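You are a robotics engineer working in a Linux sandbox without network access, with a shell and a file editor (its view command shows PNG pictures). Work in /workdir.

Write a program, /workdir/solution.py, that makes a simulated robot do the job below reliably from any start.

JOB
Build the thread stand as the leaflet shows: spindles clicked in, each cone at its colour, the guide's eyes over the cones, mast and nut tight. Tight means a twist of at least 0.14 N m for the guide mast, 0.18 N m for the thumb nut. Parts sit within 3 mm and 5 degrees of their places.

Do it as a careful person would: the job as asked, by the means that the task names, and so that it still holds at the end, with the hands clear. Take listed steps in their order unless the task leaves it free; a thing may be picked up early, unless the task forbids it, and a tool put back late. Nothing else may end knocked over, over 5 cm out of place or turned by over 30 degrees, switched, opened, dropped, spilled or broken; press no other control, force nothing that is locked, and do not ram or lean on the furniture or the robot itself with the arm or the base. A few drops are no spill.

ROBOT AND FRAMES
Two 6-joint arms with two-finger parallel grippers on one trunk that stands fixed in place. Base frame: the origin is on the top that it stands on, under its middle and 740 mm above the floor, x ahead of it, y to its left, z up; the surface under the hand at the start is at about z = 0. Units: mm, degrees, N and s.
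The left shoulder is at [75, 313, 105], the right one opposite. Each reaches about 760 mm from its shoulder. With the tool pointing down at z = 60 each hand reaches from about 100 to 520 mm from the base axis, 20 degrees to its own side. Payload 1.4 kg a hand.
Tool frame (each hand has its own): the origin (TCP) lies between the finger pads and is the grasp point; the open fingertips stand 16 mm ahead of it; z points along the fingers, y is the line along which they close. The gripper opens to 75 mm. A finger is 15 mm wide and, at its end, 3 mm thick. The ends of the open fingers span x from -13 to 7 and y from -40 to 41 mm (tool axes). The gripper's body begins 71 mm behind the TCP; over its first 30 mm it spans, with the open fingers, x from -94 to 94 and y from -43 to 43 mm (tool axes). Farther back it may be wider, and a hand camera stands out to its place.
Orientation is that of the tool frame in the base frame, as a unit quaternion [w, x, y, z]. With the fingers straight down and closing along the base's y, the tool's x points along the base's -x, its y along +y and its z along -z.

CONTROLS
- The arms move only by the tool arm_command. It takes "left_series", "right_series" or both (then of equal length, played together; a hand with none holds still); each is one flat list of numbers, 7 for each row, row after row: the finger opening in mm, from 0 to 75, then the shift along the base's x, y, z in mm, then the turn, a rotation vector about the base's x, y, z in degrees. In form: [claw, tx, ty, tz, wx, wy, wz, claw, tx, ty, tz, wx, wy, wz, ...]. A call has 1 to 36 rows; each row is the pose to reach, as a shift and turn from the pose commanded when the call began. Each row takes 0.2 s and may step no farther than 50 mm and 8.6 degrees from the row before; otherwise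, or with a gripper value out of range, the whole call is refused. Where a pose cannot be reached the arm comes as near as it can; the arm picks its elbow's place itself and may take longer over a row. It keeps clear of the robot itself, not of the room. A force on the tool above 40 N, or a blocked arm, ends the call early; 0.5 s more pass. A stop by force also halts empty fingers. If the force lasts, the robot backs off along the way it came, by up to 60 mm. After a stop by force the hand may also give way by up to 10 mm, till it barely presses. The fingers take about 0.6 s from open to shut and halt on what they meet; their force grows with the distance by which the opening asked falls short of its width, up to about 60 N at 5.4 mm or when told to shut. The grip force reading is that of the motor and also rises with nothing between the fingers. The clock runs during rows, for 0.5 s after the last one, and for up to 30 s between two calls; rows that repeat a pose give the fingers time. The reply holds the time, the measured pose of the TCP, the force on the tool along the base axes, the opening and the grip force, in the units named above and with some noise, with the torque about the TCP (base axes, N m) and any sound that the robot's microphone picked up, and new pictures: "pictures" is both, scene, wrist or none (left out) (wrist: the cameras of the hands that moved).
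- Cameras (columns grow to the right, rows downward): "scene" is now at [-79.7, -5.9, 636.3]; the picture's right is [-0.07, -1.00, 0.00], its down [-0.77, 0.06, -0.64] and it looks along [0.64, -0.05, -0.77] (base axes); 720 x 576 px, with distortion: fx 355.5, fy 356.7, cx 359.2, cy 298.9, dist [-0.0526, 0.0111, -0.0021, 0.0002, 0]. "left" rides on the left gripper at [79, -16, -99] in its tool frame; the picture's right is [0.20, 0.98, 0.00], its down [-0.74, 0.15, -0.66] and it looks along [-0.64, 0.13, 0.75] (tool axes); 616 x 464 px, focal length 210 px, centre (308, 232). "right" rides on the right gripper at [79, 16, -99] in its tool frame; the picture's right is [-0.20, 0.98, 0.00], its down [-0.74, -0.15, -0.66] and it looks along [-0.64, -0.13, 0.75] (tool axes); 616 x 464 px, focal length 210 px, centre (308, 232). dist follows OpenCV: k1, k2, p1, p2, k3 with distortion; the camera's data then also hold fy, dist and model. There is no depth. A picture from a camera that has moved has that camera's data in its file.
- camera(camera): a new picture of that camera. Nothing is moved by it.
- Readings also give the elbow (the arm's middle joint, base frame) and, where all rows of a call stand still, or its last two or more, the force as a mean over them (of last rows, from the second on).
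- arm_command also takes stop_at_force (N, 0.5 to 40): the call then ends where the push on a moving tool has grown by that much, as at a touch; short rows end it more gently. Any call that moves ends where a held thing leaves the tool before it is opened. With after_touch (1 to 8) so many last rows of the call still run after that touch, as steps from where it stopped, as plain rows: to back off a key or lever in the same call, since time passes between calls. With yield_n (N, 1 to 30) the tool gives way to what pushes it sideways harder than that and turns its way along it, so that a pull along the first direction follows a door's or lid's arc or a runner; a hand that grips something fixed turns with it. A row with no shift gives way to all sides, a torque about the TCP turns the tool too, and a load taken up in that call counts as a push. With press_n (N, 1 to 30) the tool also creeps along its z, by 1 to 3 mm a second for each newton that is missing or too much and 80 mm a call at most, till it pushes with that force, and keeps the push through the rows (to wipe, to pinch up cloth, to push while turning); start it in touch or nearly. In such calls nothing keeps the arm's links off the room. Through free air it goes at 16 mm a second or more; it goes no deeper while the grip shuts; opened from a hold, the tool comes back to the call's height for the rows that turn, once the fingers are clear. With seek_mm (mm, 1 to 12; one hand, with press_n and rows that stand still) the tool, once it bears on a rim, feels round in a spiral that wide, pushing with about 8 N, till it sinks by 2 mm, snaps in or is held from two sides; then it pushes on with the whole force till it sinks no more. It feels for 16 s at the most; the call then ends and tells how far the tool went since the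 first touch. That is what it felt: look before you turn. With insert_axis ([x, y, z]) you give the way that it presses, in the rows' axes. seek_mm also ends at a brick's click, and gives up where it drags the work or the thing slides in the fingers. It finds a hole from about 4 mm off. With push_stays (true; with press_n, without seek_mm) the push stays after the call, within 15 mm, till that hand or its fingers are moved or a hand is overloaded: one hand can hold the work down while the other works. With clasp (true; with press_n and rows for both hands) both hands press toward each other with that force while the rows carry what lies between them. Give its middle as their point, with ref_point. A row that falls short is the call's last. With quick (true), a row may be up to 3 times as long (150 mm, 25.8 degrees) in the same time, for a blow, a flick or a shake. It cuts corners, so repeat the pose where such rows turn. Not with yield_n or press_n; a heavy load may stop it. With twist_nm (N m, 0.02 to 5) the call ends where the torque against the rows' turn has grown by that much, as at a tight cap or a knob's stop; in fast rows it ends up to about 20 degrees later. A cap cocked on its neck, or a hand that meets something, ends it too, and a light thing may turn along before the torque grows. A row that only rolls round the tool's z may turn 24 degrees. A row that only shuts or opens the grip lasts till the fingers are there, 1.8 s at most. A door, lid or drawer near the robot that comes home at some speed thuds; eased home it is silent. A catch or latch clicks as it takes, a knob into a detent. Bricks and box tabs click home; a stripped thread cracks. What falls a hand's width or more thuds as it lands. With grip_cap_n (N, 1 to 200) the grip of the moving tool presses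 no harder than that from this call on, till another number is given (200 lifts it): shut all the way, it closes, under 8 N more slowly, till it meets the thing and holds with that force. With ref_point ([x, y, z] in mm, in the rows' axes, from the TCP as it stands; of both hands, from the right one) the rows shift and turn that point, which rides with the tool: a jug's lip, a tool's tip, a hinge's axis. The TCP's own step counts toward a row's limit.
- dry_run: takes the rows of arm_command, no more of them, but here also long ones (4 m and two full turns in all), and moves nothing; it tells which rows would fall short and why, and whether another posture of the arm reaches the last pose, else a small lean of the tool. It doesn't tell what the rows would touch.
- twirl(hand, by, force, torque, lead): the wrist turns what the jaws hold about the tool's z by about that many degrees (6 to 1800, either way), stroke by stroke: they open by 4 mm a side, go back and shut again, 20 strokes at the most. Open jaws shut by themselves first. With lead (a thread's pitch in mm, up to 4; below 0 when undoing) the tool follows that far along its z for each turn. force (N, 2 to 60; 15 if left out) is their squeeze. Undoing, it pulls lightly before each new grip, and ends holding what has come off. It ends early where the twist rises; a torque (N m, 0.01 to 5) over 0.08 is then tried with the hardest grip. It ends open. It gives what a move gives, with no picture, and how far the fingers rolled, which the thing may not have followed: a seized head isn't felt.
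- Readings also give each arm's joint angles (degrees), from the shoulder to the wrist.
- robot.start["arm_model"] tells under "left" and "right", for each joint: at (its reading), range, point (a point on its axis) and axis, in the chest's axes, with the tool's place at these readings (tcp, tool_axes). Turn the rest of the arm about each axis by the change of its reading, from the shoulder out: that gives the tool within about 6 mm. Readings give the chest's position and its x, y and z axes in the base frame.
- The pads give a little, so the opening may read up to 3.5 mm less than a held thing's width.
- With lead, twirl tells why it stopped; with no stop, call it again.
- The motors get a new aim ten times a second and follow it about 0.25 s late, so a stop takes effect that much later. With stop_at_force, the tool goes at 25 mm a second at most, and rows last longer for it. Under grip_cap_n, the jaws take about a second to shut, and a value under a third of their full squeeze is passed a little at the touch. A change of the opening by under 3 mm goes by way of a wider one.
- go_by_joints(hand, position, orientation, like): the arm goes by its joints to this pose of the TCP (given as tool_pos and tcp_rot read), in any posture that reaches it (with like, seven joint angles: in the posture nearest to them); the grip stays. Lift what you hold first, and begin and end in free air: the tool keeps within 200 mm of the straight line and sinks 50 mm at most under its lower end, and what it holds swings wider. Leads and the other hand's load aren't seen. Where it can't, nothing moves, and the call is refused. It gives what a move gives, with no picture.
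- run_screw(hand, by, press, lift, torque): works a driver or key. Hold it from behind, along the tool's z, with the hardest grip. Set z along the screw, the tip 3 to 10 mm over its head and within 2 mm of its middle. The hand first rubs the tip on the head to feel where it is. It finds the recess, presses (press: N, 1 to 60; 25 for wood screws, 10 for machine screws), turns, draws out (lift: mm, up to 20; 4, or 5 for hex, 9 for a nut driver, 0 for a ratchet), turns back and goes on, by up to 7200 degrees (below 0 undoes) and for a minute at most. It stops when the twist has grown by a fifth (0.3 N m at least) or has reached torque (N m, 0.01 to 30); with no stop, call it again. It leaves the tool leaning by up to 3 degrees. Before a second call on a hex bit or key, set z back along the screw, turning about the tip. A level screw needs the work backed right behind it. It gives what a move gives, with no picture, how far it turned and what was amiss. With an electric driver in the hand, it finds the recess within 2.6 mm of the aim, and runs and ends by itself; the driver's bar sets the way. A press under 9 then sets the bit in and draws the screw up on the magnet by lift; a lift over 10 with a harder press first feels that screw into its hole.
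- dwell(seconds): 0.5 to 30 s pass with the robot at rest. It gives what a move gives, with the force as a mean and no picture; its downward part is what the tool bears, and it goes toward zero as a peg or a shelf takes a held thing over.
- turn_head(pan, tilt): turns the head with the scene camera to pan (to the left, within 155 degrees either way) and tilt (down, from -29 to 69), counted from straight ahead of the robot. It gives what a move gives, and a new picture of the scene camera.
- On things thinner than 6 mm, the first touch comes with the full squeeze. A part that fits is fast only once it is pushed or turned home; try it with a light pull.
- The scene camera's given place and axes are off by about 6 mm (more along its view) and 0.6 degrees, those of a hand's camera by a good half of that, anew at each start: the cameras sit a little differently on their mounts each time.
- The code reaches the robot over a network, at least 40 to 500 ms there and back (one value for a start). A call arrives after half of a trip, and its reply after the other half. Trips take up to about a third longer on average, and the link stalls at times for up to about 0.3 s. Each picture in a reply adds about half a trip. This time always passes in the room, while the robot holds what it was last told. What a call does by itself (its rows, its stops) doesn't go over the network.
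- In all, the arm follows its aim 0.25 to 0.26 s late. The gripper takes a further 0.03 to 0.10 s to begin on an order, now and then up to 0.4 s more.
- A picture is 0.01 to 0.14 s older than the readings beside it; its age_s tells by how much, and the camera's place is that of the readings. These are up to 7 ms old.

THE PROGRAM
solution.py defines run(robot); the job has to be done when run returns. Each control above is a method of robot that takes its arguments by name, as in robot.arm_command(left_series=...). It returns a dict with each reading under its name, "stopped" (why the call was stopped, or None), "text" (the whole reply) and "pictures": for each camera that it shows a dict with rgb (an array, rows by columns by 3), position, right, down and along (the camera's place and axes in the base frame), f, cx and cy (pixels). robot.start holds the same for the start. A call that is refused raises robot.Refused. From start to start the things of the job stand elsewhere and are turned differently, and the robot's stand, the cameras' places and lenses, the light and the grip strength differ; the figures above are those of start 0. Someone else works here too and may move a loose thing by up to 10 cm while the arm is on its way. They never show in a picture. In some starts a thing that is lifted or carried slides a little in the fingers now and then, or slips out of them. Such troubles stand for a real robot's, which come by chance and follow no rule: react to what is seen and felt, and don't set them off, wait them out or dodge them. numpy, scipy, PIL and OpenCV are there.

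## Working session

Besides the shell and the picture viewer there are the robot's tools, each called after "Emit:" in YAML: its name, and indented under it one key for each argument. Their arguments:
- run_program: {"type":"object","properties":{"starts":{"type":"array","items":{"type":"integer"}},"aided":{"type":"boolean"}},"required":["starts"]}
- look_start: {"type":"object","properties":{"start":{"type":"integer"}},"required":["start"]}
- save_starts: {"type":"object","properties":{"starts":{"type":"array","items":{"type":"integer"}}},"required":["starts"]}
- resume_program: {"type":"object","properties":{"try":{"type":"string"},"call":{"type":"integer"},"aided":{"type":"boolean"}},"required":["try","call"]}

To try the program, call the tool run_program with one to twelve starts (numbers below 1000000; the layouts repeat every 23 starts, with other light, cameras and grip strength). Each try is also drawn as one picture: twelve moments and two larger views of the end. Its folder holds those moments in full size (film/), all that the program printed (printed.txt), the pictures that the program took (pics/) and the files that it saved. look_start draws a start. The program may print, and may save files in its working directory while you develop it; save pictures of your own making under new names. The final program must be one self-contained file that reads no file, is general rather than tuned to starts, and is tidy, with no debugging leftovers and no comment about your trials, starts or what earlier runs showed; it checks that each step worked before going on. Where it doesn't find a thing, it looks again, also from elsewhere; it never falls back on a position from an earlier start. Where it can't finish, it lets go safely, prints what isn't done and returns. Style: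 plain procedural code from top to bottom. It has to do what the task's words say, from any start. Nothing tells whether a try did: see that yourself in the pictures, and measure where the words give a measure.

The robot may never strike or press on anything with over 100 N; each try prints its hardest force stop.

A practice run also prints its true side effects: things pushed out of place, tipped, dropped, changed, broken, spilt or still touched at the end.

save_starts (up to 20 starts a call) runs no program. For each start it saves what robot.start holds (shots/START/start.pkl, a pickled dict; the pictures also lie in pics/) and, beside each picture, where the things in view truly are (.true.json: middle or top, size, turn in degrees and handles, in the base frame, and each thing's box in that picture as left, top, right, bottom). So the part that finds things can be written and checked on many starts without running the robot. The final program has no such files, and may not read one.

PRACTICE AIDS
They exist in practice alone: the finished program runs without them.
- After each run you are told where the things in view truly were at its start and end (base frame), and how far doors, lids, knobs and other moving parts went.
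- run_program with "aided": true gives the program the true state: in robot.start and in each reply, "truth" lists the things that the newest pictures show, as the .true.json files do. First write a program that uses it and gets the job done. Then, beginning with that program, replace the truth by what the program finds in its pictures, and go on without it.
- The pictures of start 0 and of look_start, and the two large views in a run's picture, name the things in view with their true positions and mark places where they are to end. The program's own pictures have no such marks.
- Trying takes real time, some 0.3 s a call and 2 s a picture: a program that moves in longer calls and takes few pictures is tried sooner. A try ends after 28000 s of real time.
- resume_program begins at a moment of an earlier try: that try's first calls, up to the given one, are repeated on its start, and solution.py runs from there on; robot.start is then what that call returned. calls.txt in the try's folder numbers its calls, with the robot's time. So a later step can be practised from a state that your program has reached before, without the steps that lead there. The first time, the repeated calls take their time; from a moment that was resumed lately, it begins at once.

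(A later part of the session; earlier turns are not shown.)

Emit:
run_program:
  starts: [168,169,170,171,172,177,179,182,165,174,176,162]
  aided: false

```text
start 168: the program ran to its end; ended at 1919 s after 863 calls; force stops 0; side effects: none; picture: runs/023_start168/film.png
truly, at the start (base frame, mm): cone adapter middle [307.0, 301.0, 17.0], turned -91.0 degrees; red overlock cone middle [443.0, -343.0, 53.0], turned -23.0 degrees; felt pad middle [172.0, 303.0, 5.0], turned 62.0 degrees; cone adapter middle [333.0, 223.0, 17.0], turned 115.0 degrees; blue overlock cone middle [429.0, -443.0, 53.0], turned -116.0 degrees; felt pad middle [181.0, 33.0, 5.0], turned -2.0 degrees; cone adapter middle [444.0, 439.0, 17.0], turned -175.0 degrees; yellow overlock cone middle [518.0, -484.0, 53.0], turned 60.0 degrees; felt pad middle [547.0, 34.0, 5.0], turned -44.0 degrees; cone adapter middle [570.0, 304.0, 17.0], turned -35.0 degrees; green overlock cone middle [475.0, -225.0, 53.0], turned 142.0 degrees; thread guide middle [308.0, -288.0, 8.0], turned -100.0 degrees; spindle middle [447.0, 234.0, 62.0], turned -89.0 degrees; spindle middle [447.0, 190.0, 62.0], turned -89.0 degrees; spindle middle [448.0, 146.0, 62.0], turned -89.0 degrees; spindle middle [449.0, 102.0, 62.0], turned -89.0 degrees
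truly, at the end (base frame, mm): felt pad middle [410.0, 6.0, 22.0], turned 168.0 degrees; red overlock cone middle [411.0, 6.0, 80.0], turned 4.0 degrees; felt pad middle [298.0, 6.0, 22.0], turned -44.0 degrees; blue overlock cone middle [410.0, -108.0, 80.0], turned -45.0 degrees; felt pad middle [410.0, -106.0, 22.0], turned 12.0 degrees; yellow overlock cone middle [299.0, 6.0, 80.0], turned 104.0 degrees; felt pad middle [298.0, -106.0, 22.0], turned -74.0 degrees; cone adapter middle [298.0, -106.0, 44.0], turned -21.0 degrees; green overlock cone middle [300.0, -105.0, 80.0], turned 169.0 degrees; thread guide middle [354.0, -50.0, 190.0], turned -90.0 degrees; spindle middle [298.0, -106.0, 59.0], turned -91.0 degrees; guide mast middle [354.0, -50.0, 113.0], turned -118.0 degrees; thumb nut middle [354.0, -50.0, 210.0], turned -25.0 degrees
Done: mast.
Done: spindles.
Trying again, as the left arm can't get there.
Trying again, as the left arm can't get there.
Trying again, as the left arm can't get there.
Trying again, as the left arm can't get there.
Done: felt pads.
Done: adapters.
Done: cones.
Done: guide.
Done: thumb nut.
calls 864 cpu 132 real 3407

start 169: the program ran to its end; ended at 1944 s after 892 calls; force stops 0; side effects: none; picture: runs/023_start169/film.png
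truly, at the start (base frame, mm): felt pad middle [157.0, 200.0, 5.0], turned -58.0 degrees; cone adapter middle [263.0, 303.0, 17.0], turned 144.0 degrees; red overlock cone middle [470.0, -321.0, 53.0], turned -69.0 degrees; felt pad middle [615.0, 334.0, 5.0], turned -86.0 degrees; cone adapter middle [375.0, 403.0, 17.0], turned 146.0 degrees; blue overlock cone middle [428.0, -446.0, 53.0], turned 86.0 degrees; felt pad middle [523.0, 228.0, 5.0], turned 100.0 degrees; cone adapter middle [510.0, 411.0, 17.0], turned -154.0 degrees; yellow overlock cone middle [597.0, -312.0, 53.0], turned -76.0 degrees; felt pad middle [179.0, 81.0, 5.0], turned 87.0 degrees; cone adapter middle [340.0, 293.0, 17.0], turned -85.0 degrees; green overlock cone middle [519.0, -222.0, 53.0], turned -110.0 degrees; thread guide middle [319.0, -285.0, 8.0], turned -118.0 degrees; spindle middle [433.0, 266.0, 62.0], turned -87.0 degrees; spindle middle [439.0, 216.0, 62.0], turned -87.0 degrees; spindle middle [442.0, 172.0, 62.0], turned -87.0 degrees
truly, at the end (base frame, mm): felt pad middle [299.0, -106.0, 22.0], turned -130.0 degrees; red overlock cone middle [410.0, 6.0, 80.0], turned -40.0 degrees; felt pad middle [410.0, 7.0, 22.0], turned -176.0 degrees; blue overlock cone middle [411.0, -106.0, 80.0], turned 177.0 degrees; felt pad middle [298.0, 6.0, 22.0], turned 55.0 degrees; yellow overlock cone middle [299.0, 5.0, 80.0], turned -62.0 degrees; felt pad middle [409.0, -106.0, 22.0], turned 116.0 degrees; green overlock cone middle [298.0, -106.0, 80.0], turned -65.0 degrees; thread guide middle [354.0, -51.0, 190.0], turned -91.0 degrees; guide mast middle [354.0, -50.0, 113.0], turned 153.0 degrees; thumb nut middle [354.0, -50.0, 210.0], turned -26.0 degrees
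Done: mast.
Done: spindles.
Done: felt pads.
Done: adapters.
Done: cones.
Done: guide.
Done: thumb nut.
calls 893 cpu 127 real 3426

start 170: the program ran to its end; ended at 1827 s after 767 calls; force stops 0; side effects: none; picture: runs/023_start170/film.png
truly, at the start (base frame, mm): felt pad middle [136.0, -2.0, 5.0], turned -9.0 degrees; cone adapter middle [504.0, 36.0, 17.0], turned 161.0 degrees; red overlock cone middle [438.0, -294.0, 53.0], turned -98.0 degrees; felt pad middle [150.0, 177.0, 5.0], turned 105.0 degrees; cone adapter middle [583.0, 329.0, 17.0], turned -153.0 degrees; blue overlock cone middle [373.0, -412.0, 53.0], turned -127.0 degrees; felt pad middle [572.0, 210.0, 5.0], turned -151.0 degrees; cone adapter middle [346.0, 319.0, 17.0], turned 104.0 degrees; yellow overlock cone middle [467.0, -431.0, 53.0], turned -33.0 degrees; felt pad middle [351.0, 427.0, 5.0], turned -33.0 degrees; cone adapter middle [372.0, 103.0, 17.0], turned 125.0 degrees; green overlock cone middle [524.0, -235.0, 53.0], turned 95.0 degrees; thread guide middle [265.0, -263.0, 8.0], turned -46.0 degrees; spindle middle [423.0, 311.0, 62.0], turned -65.0 degrees; spindle middle [442.0, 271.0, 62.0], turned -65.0 degrees; spindle middle [460.0, 231.0, 62.0], turned -65.0 degrees
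truly, at the end (base frame, mm): felt pad middle [410.0, -106.0, 22.0], turned -26.0 degrees; red overlock cone middle [408.0, 6.0, 80.0], turned -67.0 degrees; felt pad middle [297.0, -106.0, 22.0], turned 45.0 degrees; blue overlock cone middle [410.0, -106.0, 80.0], turned -51.0 degrees; felt pad middle [298.0, 6.0, 22.0], turned -135.0 degrees; yellow overlock cone middle [298.0, 7.0, 80.0], turned 12.0 degrees; felt pad middle [410.0, 6.0, 22.0], turned -153.0 degrees; green overlock cone middle [298.0, -105.0, 80.0], turned 125.0 degrees; thread guide middle [354.0, -50.0, 190.0], turned 0.0 degrees; guide mast middle [354.0, -50.0, 113.0], turned -21.0 degrees; thumb nut middle [354.0, -50.0, 210.0], turned 131.0 degrees
Done: mast.
Done: spindles.
Done: felt pads.
Done: adapters.
Done: cones.
Done: guide.
Done: thumb nut.
calls 768 cpu 110 real 3244

start 171: the program ran to its end; ended at 1572 s after 780 calls; force stops 0; side effects: none; picture: runs/023_start171/film.png
truly, at the start (base frame, mm): felt pad middle [291.0, 125.0, 5.0], turned -125.0 degrees; cone adapter middle [175.0, 200.0, 17.0], turned 139.0 degrees; red overlock cone middle [602.0, -313.0, 53.0], turned 72.0 degrees; felt pad middle [240.0, 437.0, 5.0], turned -62.0 degrees; cone adapter middle [259.0, 321.0, 17.0], turned -65.0 degrees; blue overlock cone middle [468.0, -394.0, 53.0], turned 41.0 degrees; felt pad middle [332.0, 253.0, 5.0], turned -97.0 degrees; cone adapter middle [561.0, 167.0, 17.0], turned 149.0 degrees; yellow overlock cone middle [598.0, -444.0, 53.0], turned -40.0 degrees; felt pad middle [380.0, 486.0, 5.0], turned 25.0 degrees; cone adapter middle [537.0, 343.0, 17.0], turned 103.0 degrees; green overlock cone middle [526.0, -207.0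, 53.0], turned 143.0 degrees; thread guide middle [387.0, -243.0, 8.0], turned 82.0 degrees; spindle middle [483.0, 252.0, 62.0], turned -107.0 degrees; spindle middle [471.0, 210.0, 62.0], turned -107.0 degrees; spindle middle [458.0, 168.0, 62.0], turned -107.0 degrees
truly, at the end (base frame, mm): felt pad middle [410.0, -106.0, 22.0], turned -81.0 degrees; red overlock cone middle [410.0, 6.0, 80.0], turned 73.0 degrees; felt pad middle [298.0, 5.0, 22.0], turned -167.0 degrees; blue overlock cone middle [411.0, -106.0, 80.0], turned 117.0 degrees; felt pad middle [409.0, 6.0, 22.0], turned -172.0 degrees; yellow overlock cone middle [297.0, 7.0, 80.0], turned -9.0 degrees; felt pad middle [298.0, -107.0, 22.0], turned -20.0 degrees; green overlock cone middle [299.0, -106.0, 80.0], turned 175.0 degrees; thread guide middle [353.0, -50.0, 190.0], turned 90.0 degrees; spindle middle [298.0, 6.0, 59.0], turned -151.0 degrees; guide mast middle [354.0, -50.0, 113.0], turned 156.0 degrees; thumb nut middle [354.0, -50.0, 210.0], turned -55.0 degrees
Done: mast.
Done: spindles.
Done: felt pads.
Done: adapters.
Done: cones.
Done: guide.
Done: thumb nut.
calls 781 cpu 109 real 2827

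start 172: the program ran to its end; ended at 2085 s after 934 calls; force stops 0; side effects: none; picture: runs/023_start172/film.png
truly, at the start (base frame, mm): felt pad middle [315.0, 465.0, 5.0], turned -98.0 degrees; cone adapter middle [474.0, 336.0, 17.0], turned 92.0 degrees; red overlock cone middle [598.0, -312.0, 53.0], turned -179.0 degrees; felt pad middle [190.0, 3.0, 5.0], turned 61.0 degrees; cone adapter middle [254.0, 360.0, 17.0], turned -122.0 degrees; blue overlock cone middle [328.0, -450.0, 53.0], turned -69.0 degrees; felt pad middle [521.0, 7.0, 5.0], turned 105.0 degrees; cone adapter middle [284.0, 248.0, 17.0], turned -86.0 degrees; yellow overlock cone middle [518.0, -411.0, 53.0], turned 63.0 degrees; felt pad middle [457.0, 405.0, 5.0], turned 159.0 degrees; cone adapter middle [531.0, 168.0, 17.0], turned 73.0 degrees; green overlock cone middle [497.0, -226.0, 53.0], turned 126.0 degrees; thread guide middle [347.0, -257.0, 8.0], turned -107.0 degrees; spindle middle [461.0, 247.0, 62.0], turned -115.0 degrees; spindle middle [436.0, 209.0, 62.0], turned -115.0 degrees; spindle middle [418.0, 169.0, 62.0], turned -115.0 degrees
truly, at the end (base frame, mm): felt pad middle [410.0, 6.0, 22.0], turned 143.0 degrees; red overlock cone middle [409.0, 7.0, 80.0], turned -149.0 degrees; felt pad middle [409.0, -106.0, 22.0], turned 91.0 degrees; blue overlock cone middle [410.0, -106.0, 80.0], turned 21.0 degrees; felt pad middle [298.0, -105.0, 22.0], turned 60.0 degrees; yellow overlock cone middle [299.0, 5.0, 80.0], turned 87.0 degrees; felt pad middle [298.0, 6.0, 22.0], turned 131.0 degrees; green overlock cone middle [298.0, -105.0, 80.0], turned 156.0 degrees; thread guide middle [355.0, -50.0, 190.0], turned -91.0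 degrees; guide mast middle [354.0, -50.0, 113.0], turned -56.0 degrees; thumb nut middle [354.0, -50.0, 210.0], turned -141.0 degrees
Done: mast.
Trying again, as the rack came up with the spindle.
Done: spindles.
Done: felt pads.
Trying again, as the left arm was stopped: stopped in row 10 (left hand): the held thing left the tool; the commanded pose is now the measured one.
Done: adapters.
Trying again, as the right arm was stopped: stopped in row 9 (right hand): the held thing left the tool; the commanded pose is now the measured one.
Done: cones.
Done: guide.
Done: thumb nut.
calls 935 cpu 158 real 3693

start 177: the program ran to its end; ended at 2138 s after 921 calls; force stops 0; side effects: none; picture: runs/023_start177/film.png
truly, at the start (base frame, mm): felt pad middle [154.0, 144.0, 5.0], turned 124.0 degrees; red overlock cone middle [477.0, -362.0, 53.0], turned -29.0 degrees; felt pad middle [549.0, 73.0, 5.0], turned 11.0 degrees; cone adapter middle [380.0, 253.0, 17.0], turned -93.0 degrees; blue overlock cone middle [359.0, -380.0, 53.0], turned 155.0 degrees; felt pad middle [526.0, -24.0, 5.0], turned -138.0 degrees; cone adapter middle [234.0, 248.0, 17.0], turned -59.0 degrees; yellow overlock cone middle [488.0, -516.0, 53.0], turned -136.0 degrees; felt pad middle [276.0, 148.0, 5.0], turned 141.0 degrees; cone adapter middle [317.0, 303.0, 17.0], turned -179.0 degrees; green overlock cone middle [529.0, -123.0, 53.0], turned -149.0 degrees; thread guide middle [338.0, -238.0, 8.0], turned -87.0 degrees; spindle middle [468.0, 270.0, 62.0], turned -99.0 degrees; spindle middle [461.0, 226.0, 62.0], turned -99.0 degrees; spindle middle [454.0, 183.0, 62.0], turned -99.0 degrees; spindle middle [447.0, 139.0, 62.0], turned -99.0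 degrees
truly, at the end (base frame, mm): felt pad middle [298.0, -105.0, 22.0], turned 108.0 degrees; red overlock cone middle [408.0, 7.0, 80.0], turned 21.0 degrees; felt pad middle [410.0, 6.0, 22.0], turned -76.0 degrees; blue overlock cone middle [409.0, -107.0, 80.0], turned -116.0 degrees; felt pad middle [298.0, 6.0, 22.0], turned -122.0 degrees; yellow overlock cone middle [298.0, 6.0, 80.0], turned -91.0 degrees; felt pad middle [410.0, -106.0, 22.0], turned 170.0 degrees; green overlock cone middle [297.0, -106.0, 80.0], turned -148.0 degrees; thread guide middle [354.0, -50.0, 190.0], turned 0.0 degrees; guide mast middle [354.0, -50.0, 113.0], turned -91.0 degrees; thumb nut middle [354.0, -50.0, 210.0], turned 7.0 degrees
Done: mast.
Done: spindles.
Done: felt pads.
Done: adapters.
Done: cones.
Done: guide.
Done: thumb nut.
calls 922 cpu 127 real 3884

start 179: the program ran to its end; ended at 1760 s after 798 calls; force stops 0; side effects: none; picture: runs/023_start179/film.png
truly, at the start (base frame, mm): felt pad middle [162.0, 107.0, 5.0], turned 112.0 degrees; cone adapter middle [270.0, 186.0, 17.0], turned 52.0 degrees; red overlock cone middle [444.0, -308.0, 53.0], turned -83.0 degrees; felt pad middle [158.0, 269.0, 5.0], turned 139.0 degrees; cone adapter middle [445.0, 390.0, 17.0], turned -127.0 degrees; blue overlock cone middle [468.0, -406.0, 53.0], turned -84.0 degrees; felt pad middle [315.0, 355.0, 5.0], turned 179.0 degrees; cone adapter middle [532.0, -17.0, 17.0], turned -28.0 degrees; yellow overlock cone middle [574.0, -404.0, 53.0], turned 19.0 degrees; felt pad middle [315.0, 433.0, 5.0], turned -12.0 degrees; cone adapter middle [501.0, 234.0, 17.0], turned -117.0 degrees; green overlock cone middle [527.0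, -97.0, 53.0], turned -168.0 degrees; thread guide middle [311.0, -251.0, 8.0], turned -80.0 degrees; spindle middle [406.0, 272.0, 62.0], turned -103.0 degrees; spindle middle [396.0, 229.0, 62.0], turned -103.0 degrees; spindle middle [386.0, 187.0, 62.0], turned -103.0 degrees
truly, at the end (base frame, mm): felt pad middle [410.0, -106.0, 22.0], turned 108.0 degrees; red overlock cone middle [409.0, 6.0, 80.0], turned -53.0 degrees; felt pad middle [299.0, 7.0, 22.0], turned -43.0 degrees; blue overlock cone middle [410.0, -106.0, 80.0], turned -8.0 degrees; felt pad middle [298.0, -106.0, 22.0], turned -167.0 degrees; yellow overlock cone middle [298.0, 6.0, 80.0], turned 64.0 degrees; felt pad middle [410.0, 6.0, 22.0], turned -163.0 degrees; green overlock cone middle [299.0, -105.0, 80.0], turned -168.0 degrees; thread guide middle [355.0, -50.0, 190.0], turned 0.0 degrees; guide mast middle [354.0, -50.0, 113.0], turned 114.0 degrees; thumb nut middle [354.0, -50.0, 210.0], turned -124.0 degrees
Done: mast.
Done: spindles.
Trying again, as the pad is not where it was.
Done: felt pads.
Done: adapters.
Done: cones.
Done: guide.
Done: thumb nut.
calls 799 cpu 123 real 3268

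start 182: the program ran to its end; ended at 1591 s after 805 calls; force stops 0; side effects: none; picture: runs/023_start182/film.png
truly, at the start (base frame, mm): felt pad middle [280.0, 388.0, 5.0], turned 50.0 degrees; cone adapter middle [149.0, -3.0, 17.0], turned 168.0 degrees; red overlock cone middle [452.0, -309.0, 53.0], turned -86.0 degrees; felt pad middle [380.0, 275.0, 5.0], turned 161.0 degrees; cone adapter middle [397.0, 177.0, 17.0], turned 153.0 degrees; blue overlock cone middle [431.0, -503.0, 53.0], turned -45.0 degrees; felt pad middle [538.0, -65.0, 5.0], turned -47.0 degrees; cone adapter middle [561.0, 70.0, 17.0], turned -141.0 degrees; yellow overlock cone middle [534.0, -410.0, 53.0], turned -22.0 degrees; felt pad middle [464.0, 381.0, 5.0], turned -146.0 degrees; cone adapter middle [282.0, 253.0, 17.0], turned 159.0 degrees; green overlock cone middle [475.0, -218.0, 53.0], turned 118.0 degrees; thread guide middle [239.0, -246.0, 8.0], turned -93.0 degrees; spindle middle [495.0, 245.0, 62.0], turned -92.0 degrees; spindle middle [494.0, 201.0, 62.0], turned -92.0 degrees; spindle middle [493.0, 157.0, 62.0], turned -92.0 degrees
truly, at the end (base frame, mm): felt pad middle [298.0, 6.0, 22.0], turned -26.0 degrees; red overlock cone middle [410.0, 6.0, 80.0], turned -55.0 degrees; felt pad middle [297.0, -106.0, 22.0], turned -169.0 degrees; blue overlock cone middle [410.0, -106.0, 80.0], turned 46.0 degrees; felt pad middle [411.0, -106.0, 22.0], turned -2.0 degrees; yellow overlock cone middle [297.0, 6.0, 80.0], turned 23.0 degrees; felt pad middle [409.0, 6.0, 22.0], turned 93.0 degrees; green overlock cone middle [298.0, -105.0, 80.0], turned 148.0 degrees; thread guide middle [355.0, -50.0, 190.0], turned -91.0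 degrees; guide mast middle [354.0, -50.0, 113.0], turned 137.0 degrees; thumb nut middle [354.0, -50.0, 210.0], turned 18.0 degrees
Done: mast.
Done: spindles.
Done: felt pads.
Done: adapters.
Done: cones.
Done: guide.
Done: thumb nut.
calls 806 cpu 108 real 2990

start 165: the program ran to its end; ended at 1726 s after 875 calls; force stops 0; side effects: none; picture: runs/023_start165/film.png
truly, at the start (base frame, mm): felt pad middle [264.0, 482.0, 5.0], turned 58.0 degrees; red overlock cone middle [425.0, 3.0, 53.0], turned -97.0 degrees; felt pad middle [131.0, 423.0, 5.0], turned 69.0 degrees; cone adapter middle [277.0, 598.0, 17.0], turned -175.0 degrees; blue overlock cone middle [324.0, -131.0, 53.0], turned 40.0 degrees; felt pad middle [254.0, 682.0, 5.0], turned 122.0 degrees; cone adapter middle [336.0, 632.0, 17.0], turned -33.0 degrees; yellow overlock cone middle [503.0, -5.0, 53.0], turned -172.0 degrees; felt pad middle [153.0, 656.0, 5.0], turned -84.0 degrees; green overlock cone middle [356.0, 129.0, 53.0], turned 51.0 degrees; thread guide middle [168.0, 74.0, 8.0], turned 148.0 degrees; spindle middle [433.0, 600.0, 62.0], turned -87.0 degrees; spindle middle [435.0, 556.0, 62.0], turned -87.0 degrees; spindle middle [437.0, 512.0, 62.0], turned -87.0 degrees; spindle middle [439.0, 468.0, 62.0], turned -87.0 degrees; guide mast middle [198.0, -93.0, 96.0], turned 82.0 degrees
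truly, at the end (base frame, mm): felt pad middle [360.0, 244.0, 22.0], turned 10.0 degrees; red overlock cone middle [358.0, 355.0, 80.0], turned -49.0 degrees; felt pad middle [248.0, 245.0, 22.0], turned -98.0 degrees; blue overlock cone middle [360.0, 242.0, 80.0], turned 71.0 degrees; felt pad middle [249.0, 356.0, 22.0], turned 32.0 degrees; yellow overlock cone middle [247.0, 357.0, 80.0], turned -159.0 degrees; felt pad middle [359.0, 356.0, 22.0], turned -159.0 degrees; green overlock cone middle [248.0, 245.0, 80.0], turned 64.0 degrees; thread guide middle [304.0, 299.0, 190.0], turned -180.0 degrees; guide mast middle [304.0, 300.0, 113.0], turned 157.0 degrees; thumb nut middle [304.0, 300.0, 210.0], turned -64.0 degrees
Done: mast.
Done: spindles.
Done: felt pads.
Done: adapters.
Done: cones.
Done: guide.
Done: thumb nut.
calls 876 cpu 108 real 3370

start 174: the program ran to its end; ended at 1687 s after 885 calls; force stops 0; side effects: none; picture: runs/023_start174/film.png
truly, at the start (base frame, mm): felt pad middle [450.0, 280.0, 5.0], turned 95.0 degrees; cone adapter middle [207.0, 759.0, 17.0], turned -46.0 degrees; red overlock cone middle [492.0, 8.0, 53.0], turned 65.0 degrees; felt pad middle [193.0, 610.0, 5.0], turned 73.0 degrees; cone adapter middle [95.0, 504.0, 17.0], turned -11.0 degrees; blue overlock cone middle [275.0, -50.0, 53.0], turned -90.0 degrees; felt pad middle [469.0, 362.0, 5.0], turned -1.0 degrees; cone adapter middle [182.0, 445.0, 17.0], turned 56.0 degrees; yellow overlock cone middle [310.0, -145.0, 53.0], turned -102.0 degrees; felt pad middle [287.0, 696.0, 5.0], turned -30.0 degrees; cone adapter middle [481.0, 553.0, 17.0], turned -16.0 degrees; green overlock cone middle [374.0, 81.0, 53.0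], turned -117.0 degrees; thread guide middle [232.0, 90.0, 8.0], turned -99.0 degrees; spindle middle [401.0, 644.0, 62.0], turned -90.0 degrees; spindle middle [401.0, 600.0, 62.0], turned -90.0 degrees; spindle middle [400.0, 556.0, 62.0], turned -90.0 degrees
truly, at the end (base frame, mm): felt pad middle [310.0, 243.0, 22.0], turned -160.0 degrees; red overlock cone middle [309.0, 355.0, 80.0], turned 142.0 degrees; felt pad middle [198.0, 355.0, 22.0], turned 73.0 degrees; blue overlock cone middle [310.0, 242.0, 80.0], turned -60.0 degrees; felt pad middle [197.0, 244.0, 22.0], turned -122.0 degrees; yellow overlock cone middle [197.0, 356.0, 80.0], turned -73.0 degrees; felt pad middle [310.0, 356.0, 22.0], turned -91.0 degrees; green overlock cone middle [198.0, 243.0, 80.0], turned -88.0 degrees; thread guide middle [253.0, 300.0, 190.0], turned -90.0 degrees; guide mast middle [254.0, 300.0, 113.0], turned -134.0 degrees; thumb nut middle [254.0, 300.0, 210.0], turned -141.0 degrees
Done: mast.
Done: spindles.
Trying again, as the pad is not where it was.
Done: felt pads.
Done: adapters.
Done: cones.
Done: guide.
Done: thumb nut.
calls 886 cpu 113 real 3247

start 176: the program ran to its end; ended at 1883 s after 670 calls; force stops 0; side effects: none; picture: runs/023_start176/film.png
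truly, at the start (base frame, mm): felt pad middle [483.0, 332.0, 5.0], turned -106.0 degrees; cone adapter middle [214.0, 662.0, 17.0], turned 160.0 degrees; red overlock cone middle [419.0, -60.0, 53.0], turned -67.0 degrees; felt pad middle [368.0, 496.0, 5.0], turned -175.0 degrees; cone adapter middle [137.0, 530.0, 17.0], turned -28.0 degrees; blue overlock cone middle [270.0, -94.0, 53.0], turned 57.0 degrees; felt pad middle [474.0, 188.0, 5.0], turned -102.0 degrees; cone adapter middle [532.0, 651.0, 17.0], turned 169.0 degrees; yellow overlock cone middle [476.0, -149.0, 53.0], turned 26.0 degrees; felt pad middle [138.0, 444.0, 5.0], turned -28.0 degrees; green overlock cone middle [401.0, 50.0, 53.0], turned 4.0 degrees; thread guide middle [280.0, 50.0, 8.0], turned -80.0 degrees; spindle middle [485.0, 550.0, 62.0], turned -99.0 degrees; spindle middle [478.0, 507.0, 62.0], turned -99.0 degrees; spindle middle [471.0, 463.0, 62.0], turned -99.0 degrees; spindle middle [464.0, 420.0, 62.0], turned -99.0 degrees
truly, at the end (base frame, mm): felt pad middle [483.0, 332.0, 5.0], turned -106.0 degrees; cone adapter middle [214.0, 662.0, 17.0], turned 160.0 degrees; red overlock cone middle [419.0, -60.0, 53.0], turned -67.0 degrees; felt pad middle [368.0, 496.0, 5.0], turned -175.0 degrees; cone adapter middle [137.0, 530.0, 17.0], turned -28.0 degrees; blue overlock cone middle [270.0, -94.0, 53.0], turned 57.0 degrees; felt pad middle [474.0, 188.0, 5.0], turned -102.0 degrees; cone adapter middle [532.0, 651.0, 17.0], turned 169.0 degrees; yellow overlock cone middle [476.0, -149.0, 53.0], turned 26.0 degrees; felt pad middle [138.0, 444.0, 5.0], turned -28.0 degrees; cone adapter middle [394.0, 751.0, 17.0], turned -23.0 degrees; green overlock cone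 middle [401.0, 50.0, 53.0], turned 4.0 degrees; thread guide middle [280.0, 50.0, 8.0], turned -80.0 degrees; spindle middle [80.0, 301.0, 6.0], turned 129.0 degrees; spindle middle [360.0, 194.0, 59.0], turned -166.0 degrees; spindle middle [360.0, 306.0, 59.0], turned -180.0 degrees
Trying again, as the left arm was stopped: stopped in row 9 (left hand): the held thing left the tool; the commanded pose is now the measured one.
Done: mast.
Trying again, as the left arm was stopped: stopped in row 24 (left hand): the held thing left the tool; the commanded pose is now the measured one.
Trying again, as no spindle is to be found.
Trying again, as no spindle is to be found.
Trying again, as the fingers don't get to the spindle.
Trying again, as there is no way to get hold of the spindle.
Trying again, as there is no way to get hold of the spindle.
Trying again, as there is no way to get hold of the spindle.
Trying again, as there is no way to get hold of the spindle.
Trying again, as there is no way to get hold of the spindle.
Trying again, as there is no way to get hold of the spindle.
Trying again, as there is no way to get hold of the spindle.
Trying again, as there is no way to get hold of the spindle.
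Stopped, as the spindle could not be put in its place. Not done: spindles, felt pads, adapters, cones, guide, thumb nut.
calls 671 cpu 717 real 2777

start 162: the program ran to its end; ended at 1497 s after 766 calls; force stops 0; side effects: none; picture: runs/023_start162/film.png
truly, at the start (base frame, mm): felt pad middle [174.0, -6.0, 5.0], turned -160.0 degrees; cone adapter middle [168.0, 142.0, 17.0], turned -6.0 degrees; red overlock cone middle [394.0, -170.0, 53.0], turned -63.0 degrees; felt pad middle [205.0, 389.0, 5.0], turned -35.0 degrees; cone adapter middle [310.0, 436.0, 17.0], turned -168.0 degrees; blue overlock cone middle [435.0, -262.0, 53.0], turned -4.0 degrees; felt pad middle [436.0, 554.0, 5.0], turned 137.0 degrees; cone adapter middle [150.0, 263.0, 17.0], turned -107.0 degrees; yellow overlock cone middle [421.0, -375.0, 53.0], turned 49.0 degrees; felt pad middle [406.0, 247.0, 5.0], turned 49.0 degrees; cone adapter middle [514.0, 466.0, 17.0], turned 117.0 degrees; green overlock cone middle [475.0, -181.0, 53.0], turned -87.0 degrees; thread guide middle [166.0, -151.0, 8.0], turned -165.0 degrees; spindle middle [505.0, 367.0, 62.0], turned -63.0 degrees; spindle middle [525.0, 327.0, 62.0], turned -63.0 degrees; spindle middle [545.0, 288.0, 62.0], turned -63.0 degrees
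truly, at the end (base frame, mm): felt pad middle [410.0, 106.0, 22.0], turned 153.0 degrees; red overlock cone middle [411.0, 104.0, 80.0], turned -78.0 degrees; felt pad middle [298.0, -7.0, 22.0], turned -110.0 degrees; blue overlock cone middle [411.0, -5.0, 80.0], turned 55.0 degrees; felt pad middle [299.0, 106.0, 22.0], turned 76.0 degrees; yellow overlock cone middle [298.0, 106.0, 80.0], turned 95.0 degrees; felt pad middle [410.0, -5.0, 22.0], turned 35.0 degrees; green overlock cone middle [296.0, -7.0, 80.0], turned -58.0 degrees; thread guide middle [354.0, 50.0, 190.0], turned -89.0 degrees; guide mast middle [354.0, 50.0, 113.0], turned 108.0 degrees; thumb nut middle [354.0, 50.0, 210.0], turned 17.0 degrees
Done: mast.
Done: spindles.
Done: felt pads.
Done: adapters.
Done: cones.
Done: guide.
Done: thumb nut.
calls 767 cpu 110 real 2830
```

View /workdir/runs/023_start176/film.png

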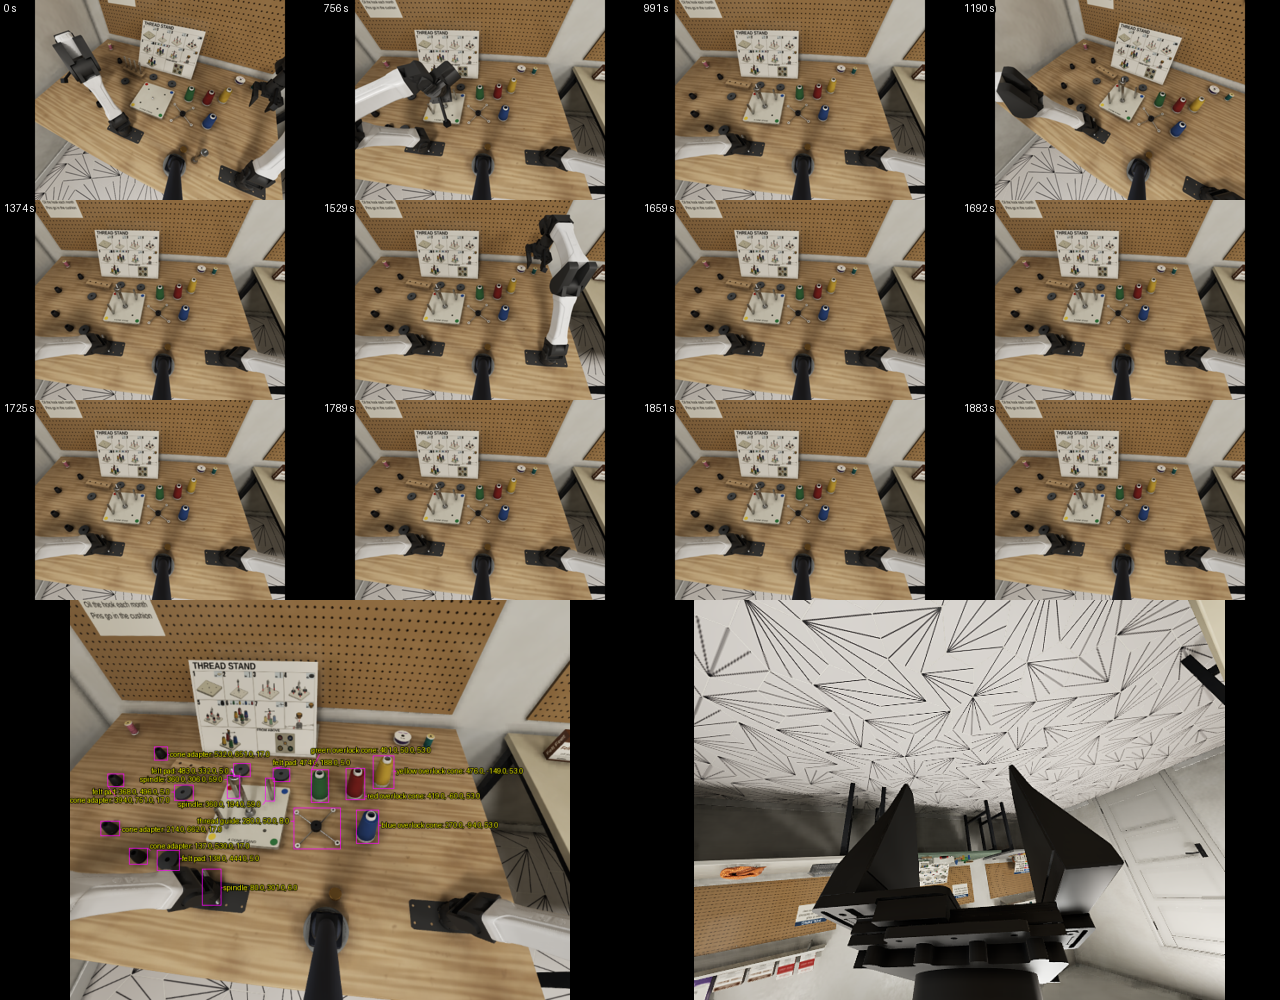

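```bash
cd /workdir; grep -n -v "miss\|  look\|travel\|held\|stroke\|twist\|height" runs/023_start176/dbg.txt | cut -c1-230 | sed -n 20,200p
```

```text
54:[58] gap 26.60 [ 0.48  0.35 -0.2 ]
57:[60] STATE mast [0. 0. 0.]
58:[66]   glance []
61:[70] find mast scene True (0.91, 0.51, 66, -81, 96, 0, -125) (0.58, 0.45, 558, 144, 15, 91, -89) (0.55, 0.44, 540, 330, 15, 91, -90)
62:[71]   glance []
71:[89] find mast right True (1.08, 0.67, 66, -81, 96, 0, -6) (0.9, 0.57, 81, -72, 96, 0, -4) (0.86, 0.54, 54, -99, 96, 0, -72)
72:[89] PLAN mast left 0.10 40.00 [ 65.84 -82.25  -0.02] [0. 0. 0.]
79:[100] gap 26.40 [-0.31 -0.48  0.24]
87:[107]   aim [0. 0.] [0. 0.]
95:[115]   lowered [-0.75 -0.16 -1.92] [-2.3 -0.6  2.7]
96:[116]   lowered [ 5.63 -2.72 -1.9 ] [-1.   0.4  4. ]
99:[118]   aim [ 1.55 -0.4 ] [0. 0.]
104:[122]   lowered [ 0.32 -1.08 -1.77] [-0.4  0.8  2.6]
105:[123]   lowered [ 6.19 -3.02 -2.06] [-1.   0.6  1.9]
108:[125]   aim [-1.54  0.43] [0. 0.]
112:[128]   lowered [ 3.2  -0.19 -5.69] [ 0.5  0.3 -1.4]
115:[129]   seen at [ 2.07 -0.82 -4.82] 0.79
116:[130] screw 4.59 54.48 -77.52
132:[164] STOPPED stopped in row 18 (left hand): the torque grew by the amount asked; the commanded pose is now the measured one
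146:[189] STOPPED stopped in row 21 (left hand): the torque grew by the amount asked; the commanded pose is now the measured one
175:[222] STOPPED stopped in row 12 (left hand): the torque grew by the amount asked; the commanded pose is now the measured one
181:[230] PLACED mast 2 [ 0.02 -0.05  0.  ] 0.20 0.00
182:[230] STATE mast [0. 0. 0.]
183:[230] STATE mast [0. 0. 0.]
184:[230] STATE spindle [-56.  56. -11.]
185:[231]   glance []
186:[231] PLAN spindle 0 left 1.30 40.00 [465.1  420.     8.96] [-56.  56. -11.]
192:[238] gap 10.60 [-0.6   0.05 -0.19]
193:[238]   draw 0.11 [-0.12  0.25  0.07]
196:[240]   rack 0.73/0.61/0.9/0.6
197:[240]   drawn 23.77 [-0.    0.02 -0.    0.    0.   -0.01] 0
203:[245]   aim [0. 0.] [0. 0.]
208:[249]   lowered [ 0.67  1.28 -6.66] [-0.5 -0.8 -0.5]
211:[250]   seen at [-0.76  0.48 -6.12] 0.33
212:[252] TEXT heard: snap
213:[252]   press 6 [-1.   0.7 10.1] [-0.18  1.7  -1.61]
215:[256] PLACED spindle 0 2 [0.04 0.07 0.13] 0.10 0.80
216:[256] STATE spindle [-56.  56. -11.]
217:[256] STATE spindle [ 56.  56. -11.]
218:[257]   glance []
219:[257] PLAN spindle 1 left 2.10 40.00 [472.03 463.4    8.99] [ 56.  56. -11.]
229:[268] gap 10.60 [1.17 0.21 1.28]
230:[268]   draw 0.10 [ 0.28 -0.35 -0.  ]
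233:[270]   rack 0.69/0.62/0.9/1.0
234:[270]   drawn 20.64 [-0.02  0.02 -0.    0.   -0.   -0.01] 0
240:[275]   aim [0. 0.] [0. 0.]
243:[277]   lowered [ 1.24 -0.33 -2.19] [-0.5  1.7  3.7]
244:[278]   lowered [  0.79   0.03 -10.32] [-0.4  0.9  1.1]
247:[279]   seen at [ -0.71   0.4  -10.15] 0.28
248:[281] TEXT heard: snap
249:[281]   press 6 [-2.7  0.3  9.7] [-0.47  2.   -2.  ]
251:[285] PLACED spindle 1 2 [-0.01  0.04 -0.03] 0.07 0.65
252:[285] STATE spindle [ 56.  56. -11.]
253:[285] STATE spindle [ 56. -56. -11.]
254:[286]   glance []
255:[286] PLAN spindle 2 left 1.92 20.00 [478.95 506.85   9.03] [ 56. -56. -11.]
262:[294] gap 10.80 [ 0.18 -0.06  0.63]
263:[294]   draw 0.20 [ 0.16 -0.1  -0.04]
266:[296]   rack 0.70/0.65/0.5/1.2
267:[296]   drawn 27.25 [-0.01 -0.01  0.    0.    0.   -0.02] 0
271:[301]   SLIDE spindle 2 5.00 1.58 1.44
274:[301]   aim [0. 0.] [0. 0.]
282:[308]   lowered [-0.58  0.23 -8.89] [ 1.  -0.1  0. ]
285:[309]   seen at [-1.8  -0.25 -8.5 ] 0.17
286:[310] TEXT heard: snap
287:[311]   press 6 [-1.4  0.9 10.5] [-0.39  0.1  -0.9 ]
289:[315] PLACED spindle 2 2 [0.01 0.01 0.09] 0.05 14.82
290:[315] STATE spindle [ 56. -56. -11.]
291:[315] STATE spindle [-56. -56. -11.]
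292:[316]   glance []
293:[316] PLAN spindle 3 left 1.07 40.00 [485.8  550.23   9.07] [-56. -56. -11.]
302:[326] gap 10.80 [0.41 0.71 1.19]
303:[326]   draw 0.26 [-0.37  0.72  0.06]
306:[328]   rack 0.65/0.60/0.5/1.0
307:[328]   drawn 21.63 [-0.02 -0.01  0.    0.   -0.   -0.  ] 0
310:[329] TEXT heard: thud
312:[330] STATE spindle [-56. -56. -11.]
313:[336]   glance []
316:[339] PLACED spindle 3 -1 [0. 0. 0.] 0.00 0.00
319:[342] PLACED spindle 3 -2 [0. 0. 0.] 0.00 0.00
322:[345] PLACED spindle 3 -3 [0. 0. 0.] 0.00 0.00
325:[348] find spindle 3 scene False (0.79, 0.36, 426, 275, 6, 90, 89) (0.78, 0.36, 424, 268, 6, 90, -91) (0.69, 0.33, 422, 257, 6, 90, 88)
327:[350] find spindle 3 scene False (0.75, 0.35, 426, 263, 6, 90, 90) (0.74, 0.37, 191, 248, 6, 90, 89) (0.74, 0.34, 424, 265, 6, 90, -91)
329:[352] find spindle 3 scene False (0.79, 0.36, 426, 281, 6, 90, 89) (0.74, 0.35, 424, 277, 6, 90, -91) (0.64, 0.31, 422, 263, 6, 90, 88)
331:[354] find spindle 3 scene False (0.76, 0.34, 426, 269, 6, 90, 90) (0.76, 0.33, 424, 268, 6, 90, -91) (0.62, 0.29, 422, 251, 6, 90, 88)
332:[355]   glance []
334:[356] find spindle 3 scene False (0.77, 0.34, 424, 268, 6, 90, -91) (0.73, 0.33, 426, 263, 6, 90, 90) (0.56, 0.28, 550, 469, 6, 90, -93)
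336:[358] find spindle 3 scene False (0.76, 0.34, 424, 256, 6, 90, -92) (0.74, 0.35, 426, 263, 6, 90, 90) (0.74, 0.35, 424, 277, 6, 90, -90)
338:[360] find spindle 3 scene False (0.76, 0.36, 426, 284, 6, 90, 89) (0.73, 0.33, 424, 280, 6, 90, -91) (0.63, 0.3, 422, 266, 6, 90, 88)
340:[362] find spindle 3 scene False (0.75, 0.34, 423, 266, 6, 90, 90) (0.74, 0.34, 424, 286, 6, 90, -90) (0.68, 0.32, 424, 262, 6, 90, -91)
343:[365] find spindle 3 left False (0.53, 0.31, 251, 153, 23, 90, 0) (0.51, 0.28, 262, 153, 23, 90, -180) (0.5, 0.3, 347, 345, 23, 90, 0)
346:[368] find spindle 3 left False (0.62, 0.35, 356, 363, 6, 90, 0) (0.62, 0.35, 335, 363, 6, 90, 0) (0.61, 0.33, 361, 363, 6, 90, 180)
349:[371] find spindle 3 left False (-0.02, -0.03, 478, 506, 62, 0, -114) (-0.05, 0.01, 485, 550, 62, 0, -87) (-0.08, -0.0, 464, 419, 62, 0, -85)
353:[377] find spindle 3 right False (0.59, 0.26, 205, 251, 23, 90, 90) (0.52, 0.18, 248, 333, 23, 90, -1) (0.43, 0.22, 387, 194, 23, 90, 90)
357:[383] find spindle 3 left False (0.44, 0.21, 586, 523, 6, 90, 32) (0.41, 0.25, 553, 475, 6, 90, -92) (0.2, 0.1, 570, 104, 6, 90, 92)
360:[386] find spindle 3 left False (-0.08, 0.0, 464, 419, 62, 0, -76) (-0.09, 0.0, 471, 463, 62, 0, -76) (-0.1, 0.0, 478, 506, 62, 0, -76)
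364:[392] find spindle 3 right False (0.48, 0.29, 120, -361, 6, 90, 90) (-0.09, -0.0, 471, 463, 62, 0, -76) (-0.1, -0.0, 478, 506, 62, 0, -76)
368:[397] find spindle 3 left False (0.44, 0.24, 590, 83, 6, 90, -4) (0.33, 0.2, 558, 113, 6, 90, 91) (0.16, 0.08, 571, 101, 6, 90, 93)
371:[400] find spindle 3 left False (0.44, 0.27, 575, 495, 6, 90, 2) (0.43, 0.26, 547, 475, 6, 90, -89) (0.24, 0.17, 478, 506, 62, 0, -81)
375:[405] find spindle 3 right False (0.51, 0.36, 685, -327, 6, 90, -14) (0.49, 0.32, 662, -281, 6, 90, -100) (0.47, 0.29, 661, -289, 6, 90, 81)
376:[405] TROUBLE no spindle is to be found
377:[405] STATE spindle [-56. -56. -11.]
378:[408]   glance []
382:[413] PLACED spindle 3 -1 [0. 0. 0.] 0.00 0.00
385:[416] PLACED spindle 3 -2 [0. 0. 0.] 0.00 0.00
388:[419] PLACED spindle 3 -3 [0. 0. 0.] 0.00 0.00
391:[422] find spindle 3 scene False (0.79, 0.36, 423, 266, 6, 90, 90) (0.78, 0.36, 424, 286, 6, 90, -90) (0.76, 0.34, 424, 265, 6, 90, -91)
393:[424] find spindle 3 scene False (0.74, 0.34, 425, 260, 6, 90, 87) (0.72, 0.32, 424, 262, 6, 90, -91) (0.6, 0.34, 251, 345, 23, 90, 0)
395:[426] find spindle 3 scene False (0.8, 0.37, 426, 284, 6, 90, 89) (0.72, 0.31, 424, 280, 6, 90, -91) (0.71, 0.32, 422, 266, 6, 90, 88)
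397:[428] find spindle 3 scene False (0.76, 0.34, 424, 274, 6, 90, -91) (0.66, 0.33, 426, 263, 6, 90, 90) (0.59, 0.34, 247, 345, 23, 90, -180)
398:[429]   glance []
400:[430] find spindle 3 scene False (0.77, 0.37, 424, 286, 6, 90, -91) (0.73, 0.33, 424, 265, 6, 90, -91) (0.66, 0.33, 426, 263, 6, 90, 90)
402:[432] find spindle 3 scene False (0.76, 0.34, 424, 259, 6, 90, -92) (0.73, 0.34, 426, 263, 6, 90, 90) (0.72, 0.37, 191, 272, 6, 90, 89)
404:[434] find spindle 3 scene False (0.74, 0.35, 426, 269, 6, 90, 90) (0.73, 0.32, 424, 277, 6, 90, -91) (0.56, 0.29, 558, 113, 6, 90, 90)
406:[436] find spindle 3 scene False (0.78, 0.36, 424, 283, 6, 90, -90) (0.72, 0.34, 424, 262, 6, 90, -91) (0.64, 0.29, 426, 257, 6, 90, 89)
409:[439] find spindle 3 left False (0.51, 0.29, 251, 153, 23, 90, 0) (0.51, 0.28, 340, 135, 6, 90, -180) (0.5, 0.3, 347, 345, 23, 90, 0)
412:[442] find spindle 3 left False (0.66, 0.38, 332, 363, 6, 90, 0) (0.62, 0.34, 334, 363, 6, 90, 180) (0.61, 0.36, 260, 363, 6, 90, 0)
415:[445] find spindle 3 left False (-0.0, -0.01, 478, 506, 62, 0, -65) (-0.04, 0.01, 485, 550, 62, 0, -65) (-0.08, 0.0, 464, 419, 62, 0, -67)
419:[451] find spindle 3 right False (0.67, 0.32, 205, 194, 23, 90, 90) (0.51, 0.18, 248, 332, 23, 90, -2) (0.5, 0.3, 403, 162, 6, 90, 180)
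423:[457] find spindle 3 left False (0.43, 0.26, 553, 475, 6, 90, -92) (0.22, 0.12, 570, 104, 6, 90, 91) (0.14, 0.08, 485, 550, 62, 0, -164)
426:[460] find spindle 3 left False (-0.08, 0.0, 464, 419, 62, 0, -67) (-0.09, 0.0, 471, 463, 62, 0, -67) (-0.1, 0.0, 478, 506, 62, 0, -67)
430:[466] find spindle 3 right True (0.7, 0.41, 118, -350, 6, 90, -90) (0.52, 0.3, 120, -358, 6, 90, 90) (0.27, 0.18, 121, -371, 6, 90, -90)
438:[477] find spindle 3 right False (0.59, 0.31, 193, -472, 9, 95, -10) (0.54, 0.26, 183, -476, 5, 93, -174) (0.5, 0.25, 173, -464, 11, 91, 0)
441:[480] find spindle 3 scene False (0.63, 0.34, 424, 283, 6, 90, -90) (0.57, 0.32, 424, 262, 6, 90, -90) (0.5, 0.3, 664, -284, 6, 90, -97)
443:[482] find spindle 3 scene True (0.65, 0.36, 425, 260, 6, 90, 87) (0.64, 0.34, 424, 262, 6, 90, -91) (0.51, 0.3, 659, -290, 6, 90, -101)
452:[495] find spindle 3 left False (0.33, 0.23, 474, 567, 43, 36, -111) (0.29, 0.19, 474, 567, 43, 144, 68) (0.26, 0.18, 497, 563, 69, 33, 141)
455:[498] find adapter 3 scene True (1.2, 0.78, 396, 753, 17, 0, 9) (0.68, 0.42, 384, 735, 17, 0, 76)
456:[498] find spindle 3 scene False (0.69, 0.36, 426, 278, 6, 90, 89) (0.65, 0.34, 424, 286, 6, 90, -90) (0.63, 0.32, 424, 265, 6, 90, -91)
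458:[500] find spindle 3 scene False (0.64, 0.35, 424, 268, 6, 90, -91) (0.64, 0.34, 425, 260, 6, 90, 88) (0.54, 0.29, 668, 862, 6, 90, -133)
460:[502] find spindle 3 scene False (0.62, 0.33, 424, 277, 6, 90, -90) (0.61, 0.33, 426, 272, 6, 90, 90) (0.57, 0.32, 550, 469, 6, 90, -92)
462:[504] find spindle 3 scene False (0.68, 0.36, 423, 275, 6, 90, 89) (0.66, 0.35, 424, 283, 6, 90, -90) (0.6, 0.3, 670, 861, 6, 90, -129)
465:[507] find spindle 3 left False (0.39, 0.27, 578, 491, 6, 90, -9) (0.01, 0.01, 478, 506, 62, 0, 18) (-0.02, 0.02, 485, 550, 62, 0, -75)
468:[510] find spindle 3 left False (0.53, 0.37, 356, 363, 6, 90, 0) (0.49, 0.33, 275, 363, 6, 90, 0) (0.48, 0.34, 329, 363, 6, 90, 0)
471:[513] find spindle 3 left False (-0.01, -0.0, 478, 506, 62, 0, -55) (-0.02, 0.02, 485, 550, 62, 0, -54) (-0.12, -0.0, 471, 463, 62, 0, -56)
475:[519] find spindle 3 right False (0.49, 0.32, 205, 281, 23, 90, 90) (0.38, 0.19, 248, 332, 23, 90, -2) (0.36, 0.29, 400, 162, 6, 90, -180)
479:[525] find spindle 3 left False (0.62, 0.31, 595, 529, 6, 90, 32) (0.43, 0.26, 553, 475, 6, 90, -92) (0.11, 0.07, 485, 550, 62, 0, -107)
482:[528] find spindle 3 left False (-0.09, 0.0, 485, 550, 62, 0, -56) (-0.1, 0.0, 478, 506, 62, 0, -56) (-0.11, 0.0, 471, 463, 62, 0, -56)
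486:[534] find spindle 3 right False (0.05, 0.1, 120, -367, 6, 90, 90) (-0.1, -0.0, 478, 506, 62, 0, -56) (-0.11, -0.02, 485, 550, 62, 0, -56)
490:[539] find spindle 3 left False (0.33, 0.24, 590, 83, 6, 90, -4) (0.25, 0.21, 558, 110, 6, 90, 89) (0.15, 0.16, 571, 101, 6, 90, 97)
493:[542] find spindle 3 left False (0.48, 0.29, 575, 495, 6, 90, 2) (0.48, 0.27, 562, 478, 6, 90, -89) (0.37, 0.22, 547, 460, 6, 90, -89)
497:[547] find spindle 3 right True (0.47, 0.48, 704, -328, 6, 90, -14) (0.44, 0.39, 652, -278, 6, 90, -93) (0.4, 0.35, 662, -289, 6, 90, 82)
505:[558] find spindle 3 right False (0.61, 0.36, 663, -266, 16, 113, 66) (0.6, 0.35, 667, -269, 15, 66, -105) (0.54, 0.28, 665, -279, 20, 70, -92)
508:[561] find spindle 3 scene False (0.66, 0.36, 423, 275, 6, 90, 89) (0.63, 0.34, 664, -287, 6, 90, -94) (0.63, 0.31, 665, -286, 6, 90, 85)
510:[563] find spindle 3 scene False (0.66, 0.33, 662, -290, 6, 90, -100) (0.64, 0.32, 653, -286, 6, 90, 87) (0.63, 0.33, 424, 262, 6, 90, -91)
512:[565] find spindle 3 scene False (0.61, 0.34, 426, 281, 6, 90, 89) (0.59, 0.33, 424, 277, 6, 90, -91) (0.57, 0.28, 682, -299, 6, 90, 56)
514:[567] find spindle 3 scene False (0.64, 0.34, 424, 271, 6, 90, -91) (0.55, 0.28, 666, -250, 6, 90, 88) (0.53, 0.31, 426, 263, 6, 90, 90)
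517:[570] find spindle 3 right False (0.66, 0.31, 695, -352, 6, 90, -10) (0.62, 0.35, 664, -336, 6, 90, -10) (0.59, 0.27, 701, -322, 6, 90, -2)
521:[575] find spindle 3 left False (0.39, 0.26, 130, 307, 6, 90, -90) (0.36, 0.29, 248, 156, 23, 90, 0) (0.35, 0.29, 250, 156, 23, 90, -180)
524:[578] find spindle 3 left False (-0.13, -0.01, 477, 507, 62, 0, -59) (-0.17, 0.01, 484, 550, 62, 0, -59) (-0.2, -0.0, 463, 420, 62, 0, -60)
528:[584] find spindle 3 right False (0.44, 0.28, 202, 266, 23, 90, 91) (0.44, 0.27, 203, 223, 23, 90, -90) (0.42, 0.32, 400, 162, 6, 90, -180)
532:[590] find spindle 3 left False (0.22, 0.23, 557, 478, 6, 90, -93) (0.17, 0.12, 570, 101, 6, 90, 91) (-0.01, 0.11, 463, 420, 62, 0, -53)
535:[593] find spindle 3 left False (-0.2, 0.0, 463, 420, 62, 0, -62) (-0.21, 0.0, 470, 463, 62, 0, -62) (-0.22, 0.0, 477, 507, 62, 0, -62)
539:[599] find spindle 3 right False (0.53, 0.27, 121, -350, 6, 90, -90) (0.32, 0.15, 120, -361, 6, 90, 90) (-0.21, -0.0, 470, 463, 62, 0, -62)
543:[604] find spindle 3 left False (0.42, 0.24, 590, 83, 6, 90, -3) (0.35, 0.23, 558, 104, 6, 90, 91) (0.23, 0.15, 574, 98, 6, 90, 98)
546:[607] find spindle 3 left False (0.34, 0.28, 557, 478, 6, 90, -90) (0.33, 0.26, 578, 498, 6, 90, 2) (0.31, 0.24, 547, 472, 6, 90, -89)
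550:[612] find spindle 3 right False (0.63, 0.35, 664, -284, 6, 90, -98) (0.63, 0.3, 700, -321, 6, 90, -14) (0.62, 0.32, 661, -292, 6, 90, 81)
551:[612] TROUBLE no spindle is to be found
552:[612] STATE spindle [-56. -56. -11.]
553:[615]   glance []
556:[618] find spindle 3 scene True (0.66, 0.33, 664, -287, 6, 90, -97) (0.64, 0.35, 424, 289, 6, 90, -92) (0.64, 0.31, 665, -286, 6, 90, 84)
557:[619]   glance []
564:[629] find spindle 3 left True (0.74, 0.42, 415, 289, 14, 85, -90) (0.74, 0.41, 415, 278, 15, 89, 90) (0.72, 0.41, 415, 274, 15, 88, -90)
565:[629] PLAN spindle 3 left 20.64 -105.00 [415.38 336.49  13.72] [276.5 434.1   6. ]
568:[632] find pad 0 left True (1.12, 0.69, 471, 186, 5, 0, 43)
577:[641] TROUBLE the fingers don't get to the spindle
578:[641] STATE spindle [-56. -56. -11.]
579:[644]   glance []
582:[648]   glance []
583:[648] TROUBLE there is no way to get hold of the spindle
584:[648] STATE spindle [-56. -56. -11.]
585:[649]   glance []
587:[651]   glance []
588:[651] TROUBLE there is no way to get hold of the spindle
589:[651] STATE spindle [-56. -56. -11.]
590:[652]   glance []
592:[654]   glance []
593:[654] TROUBLE there is no way to get hold of the spindle
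594:[654] STATE spindle [-56. -56. -11.]
595:[655]   glance []
597:[657]   glance []
598:[657] TROUBLE there is no way to get hold of the spindle
```

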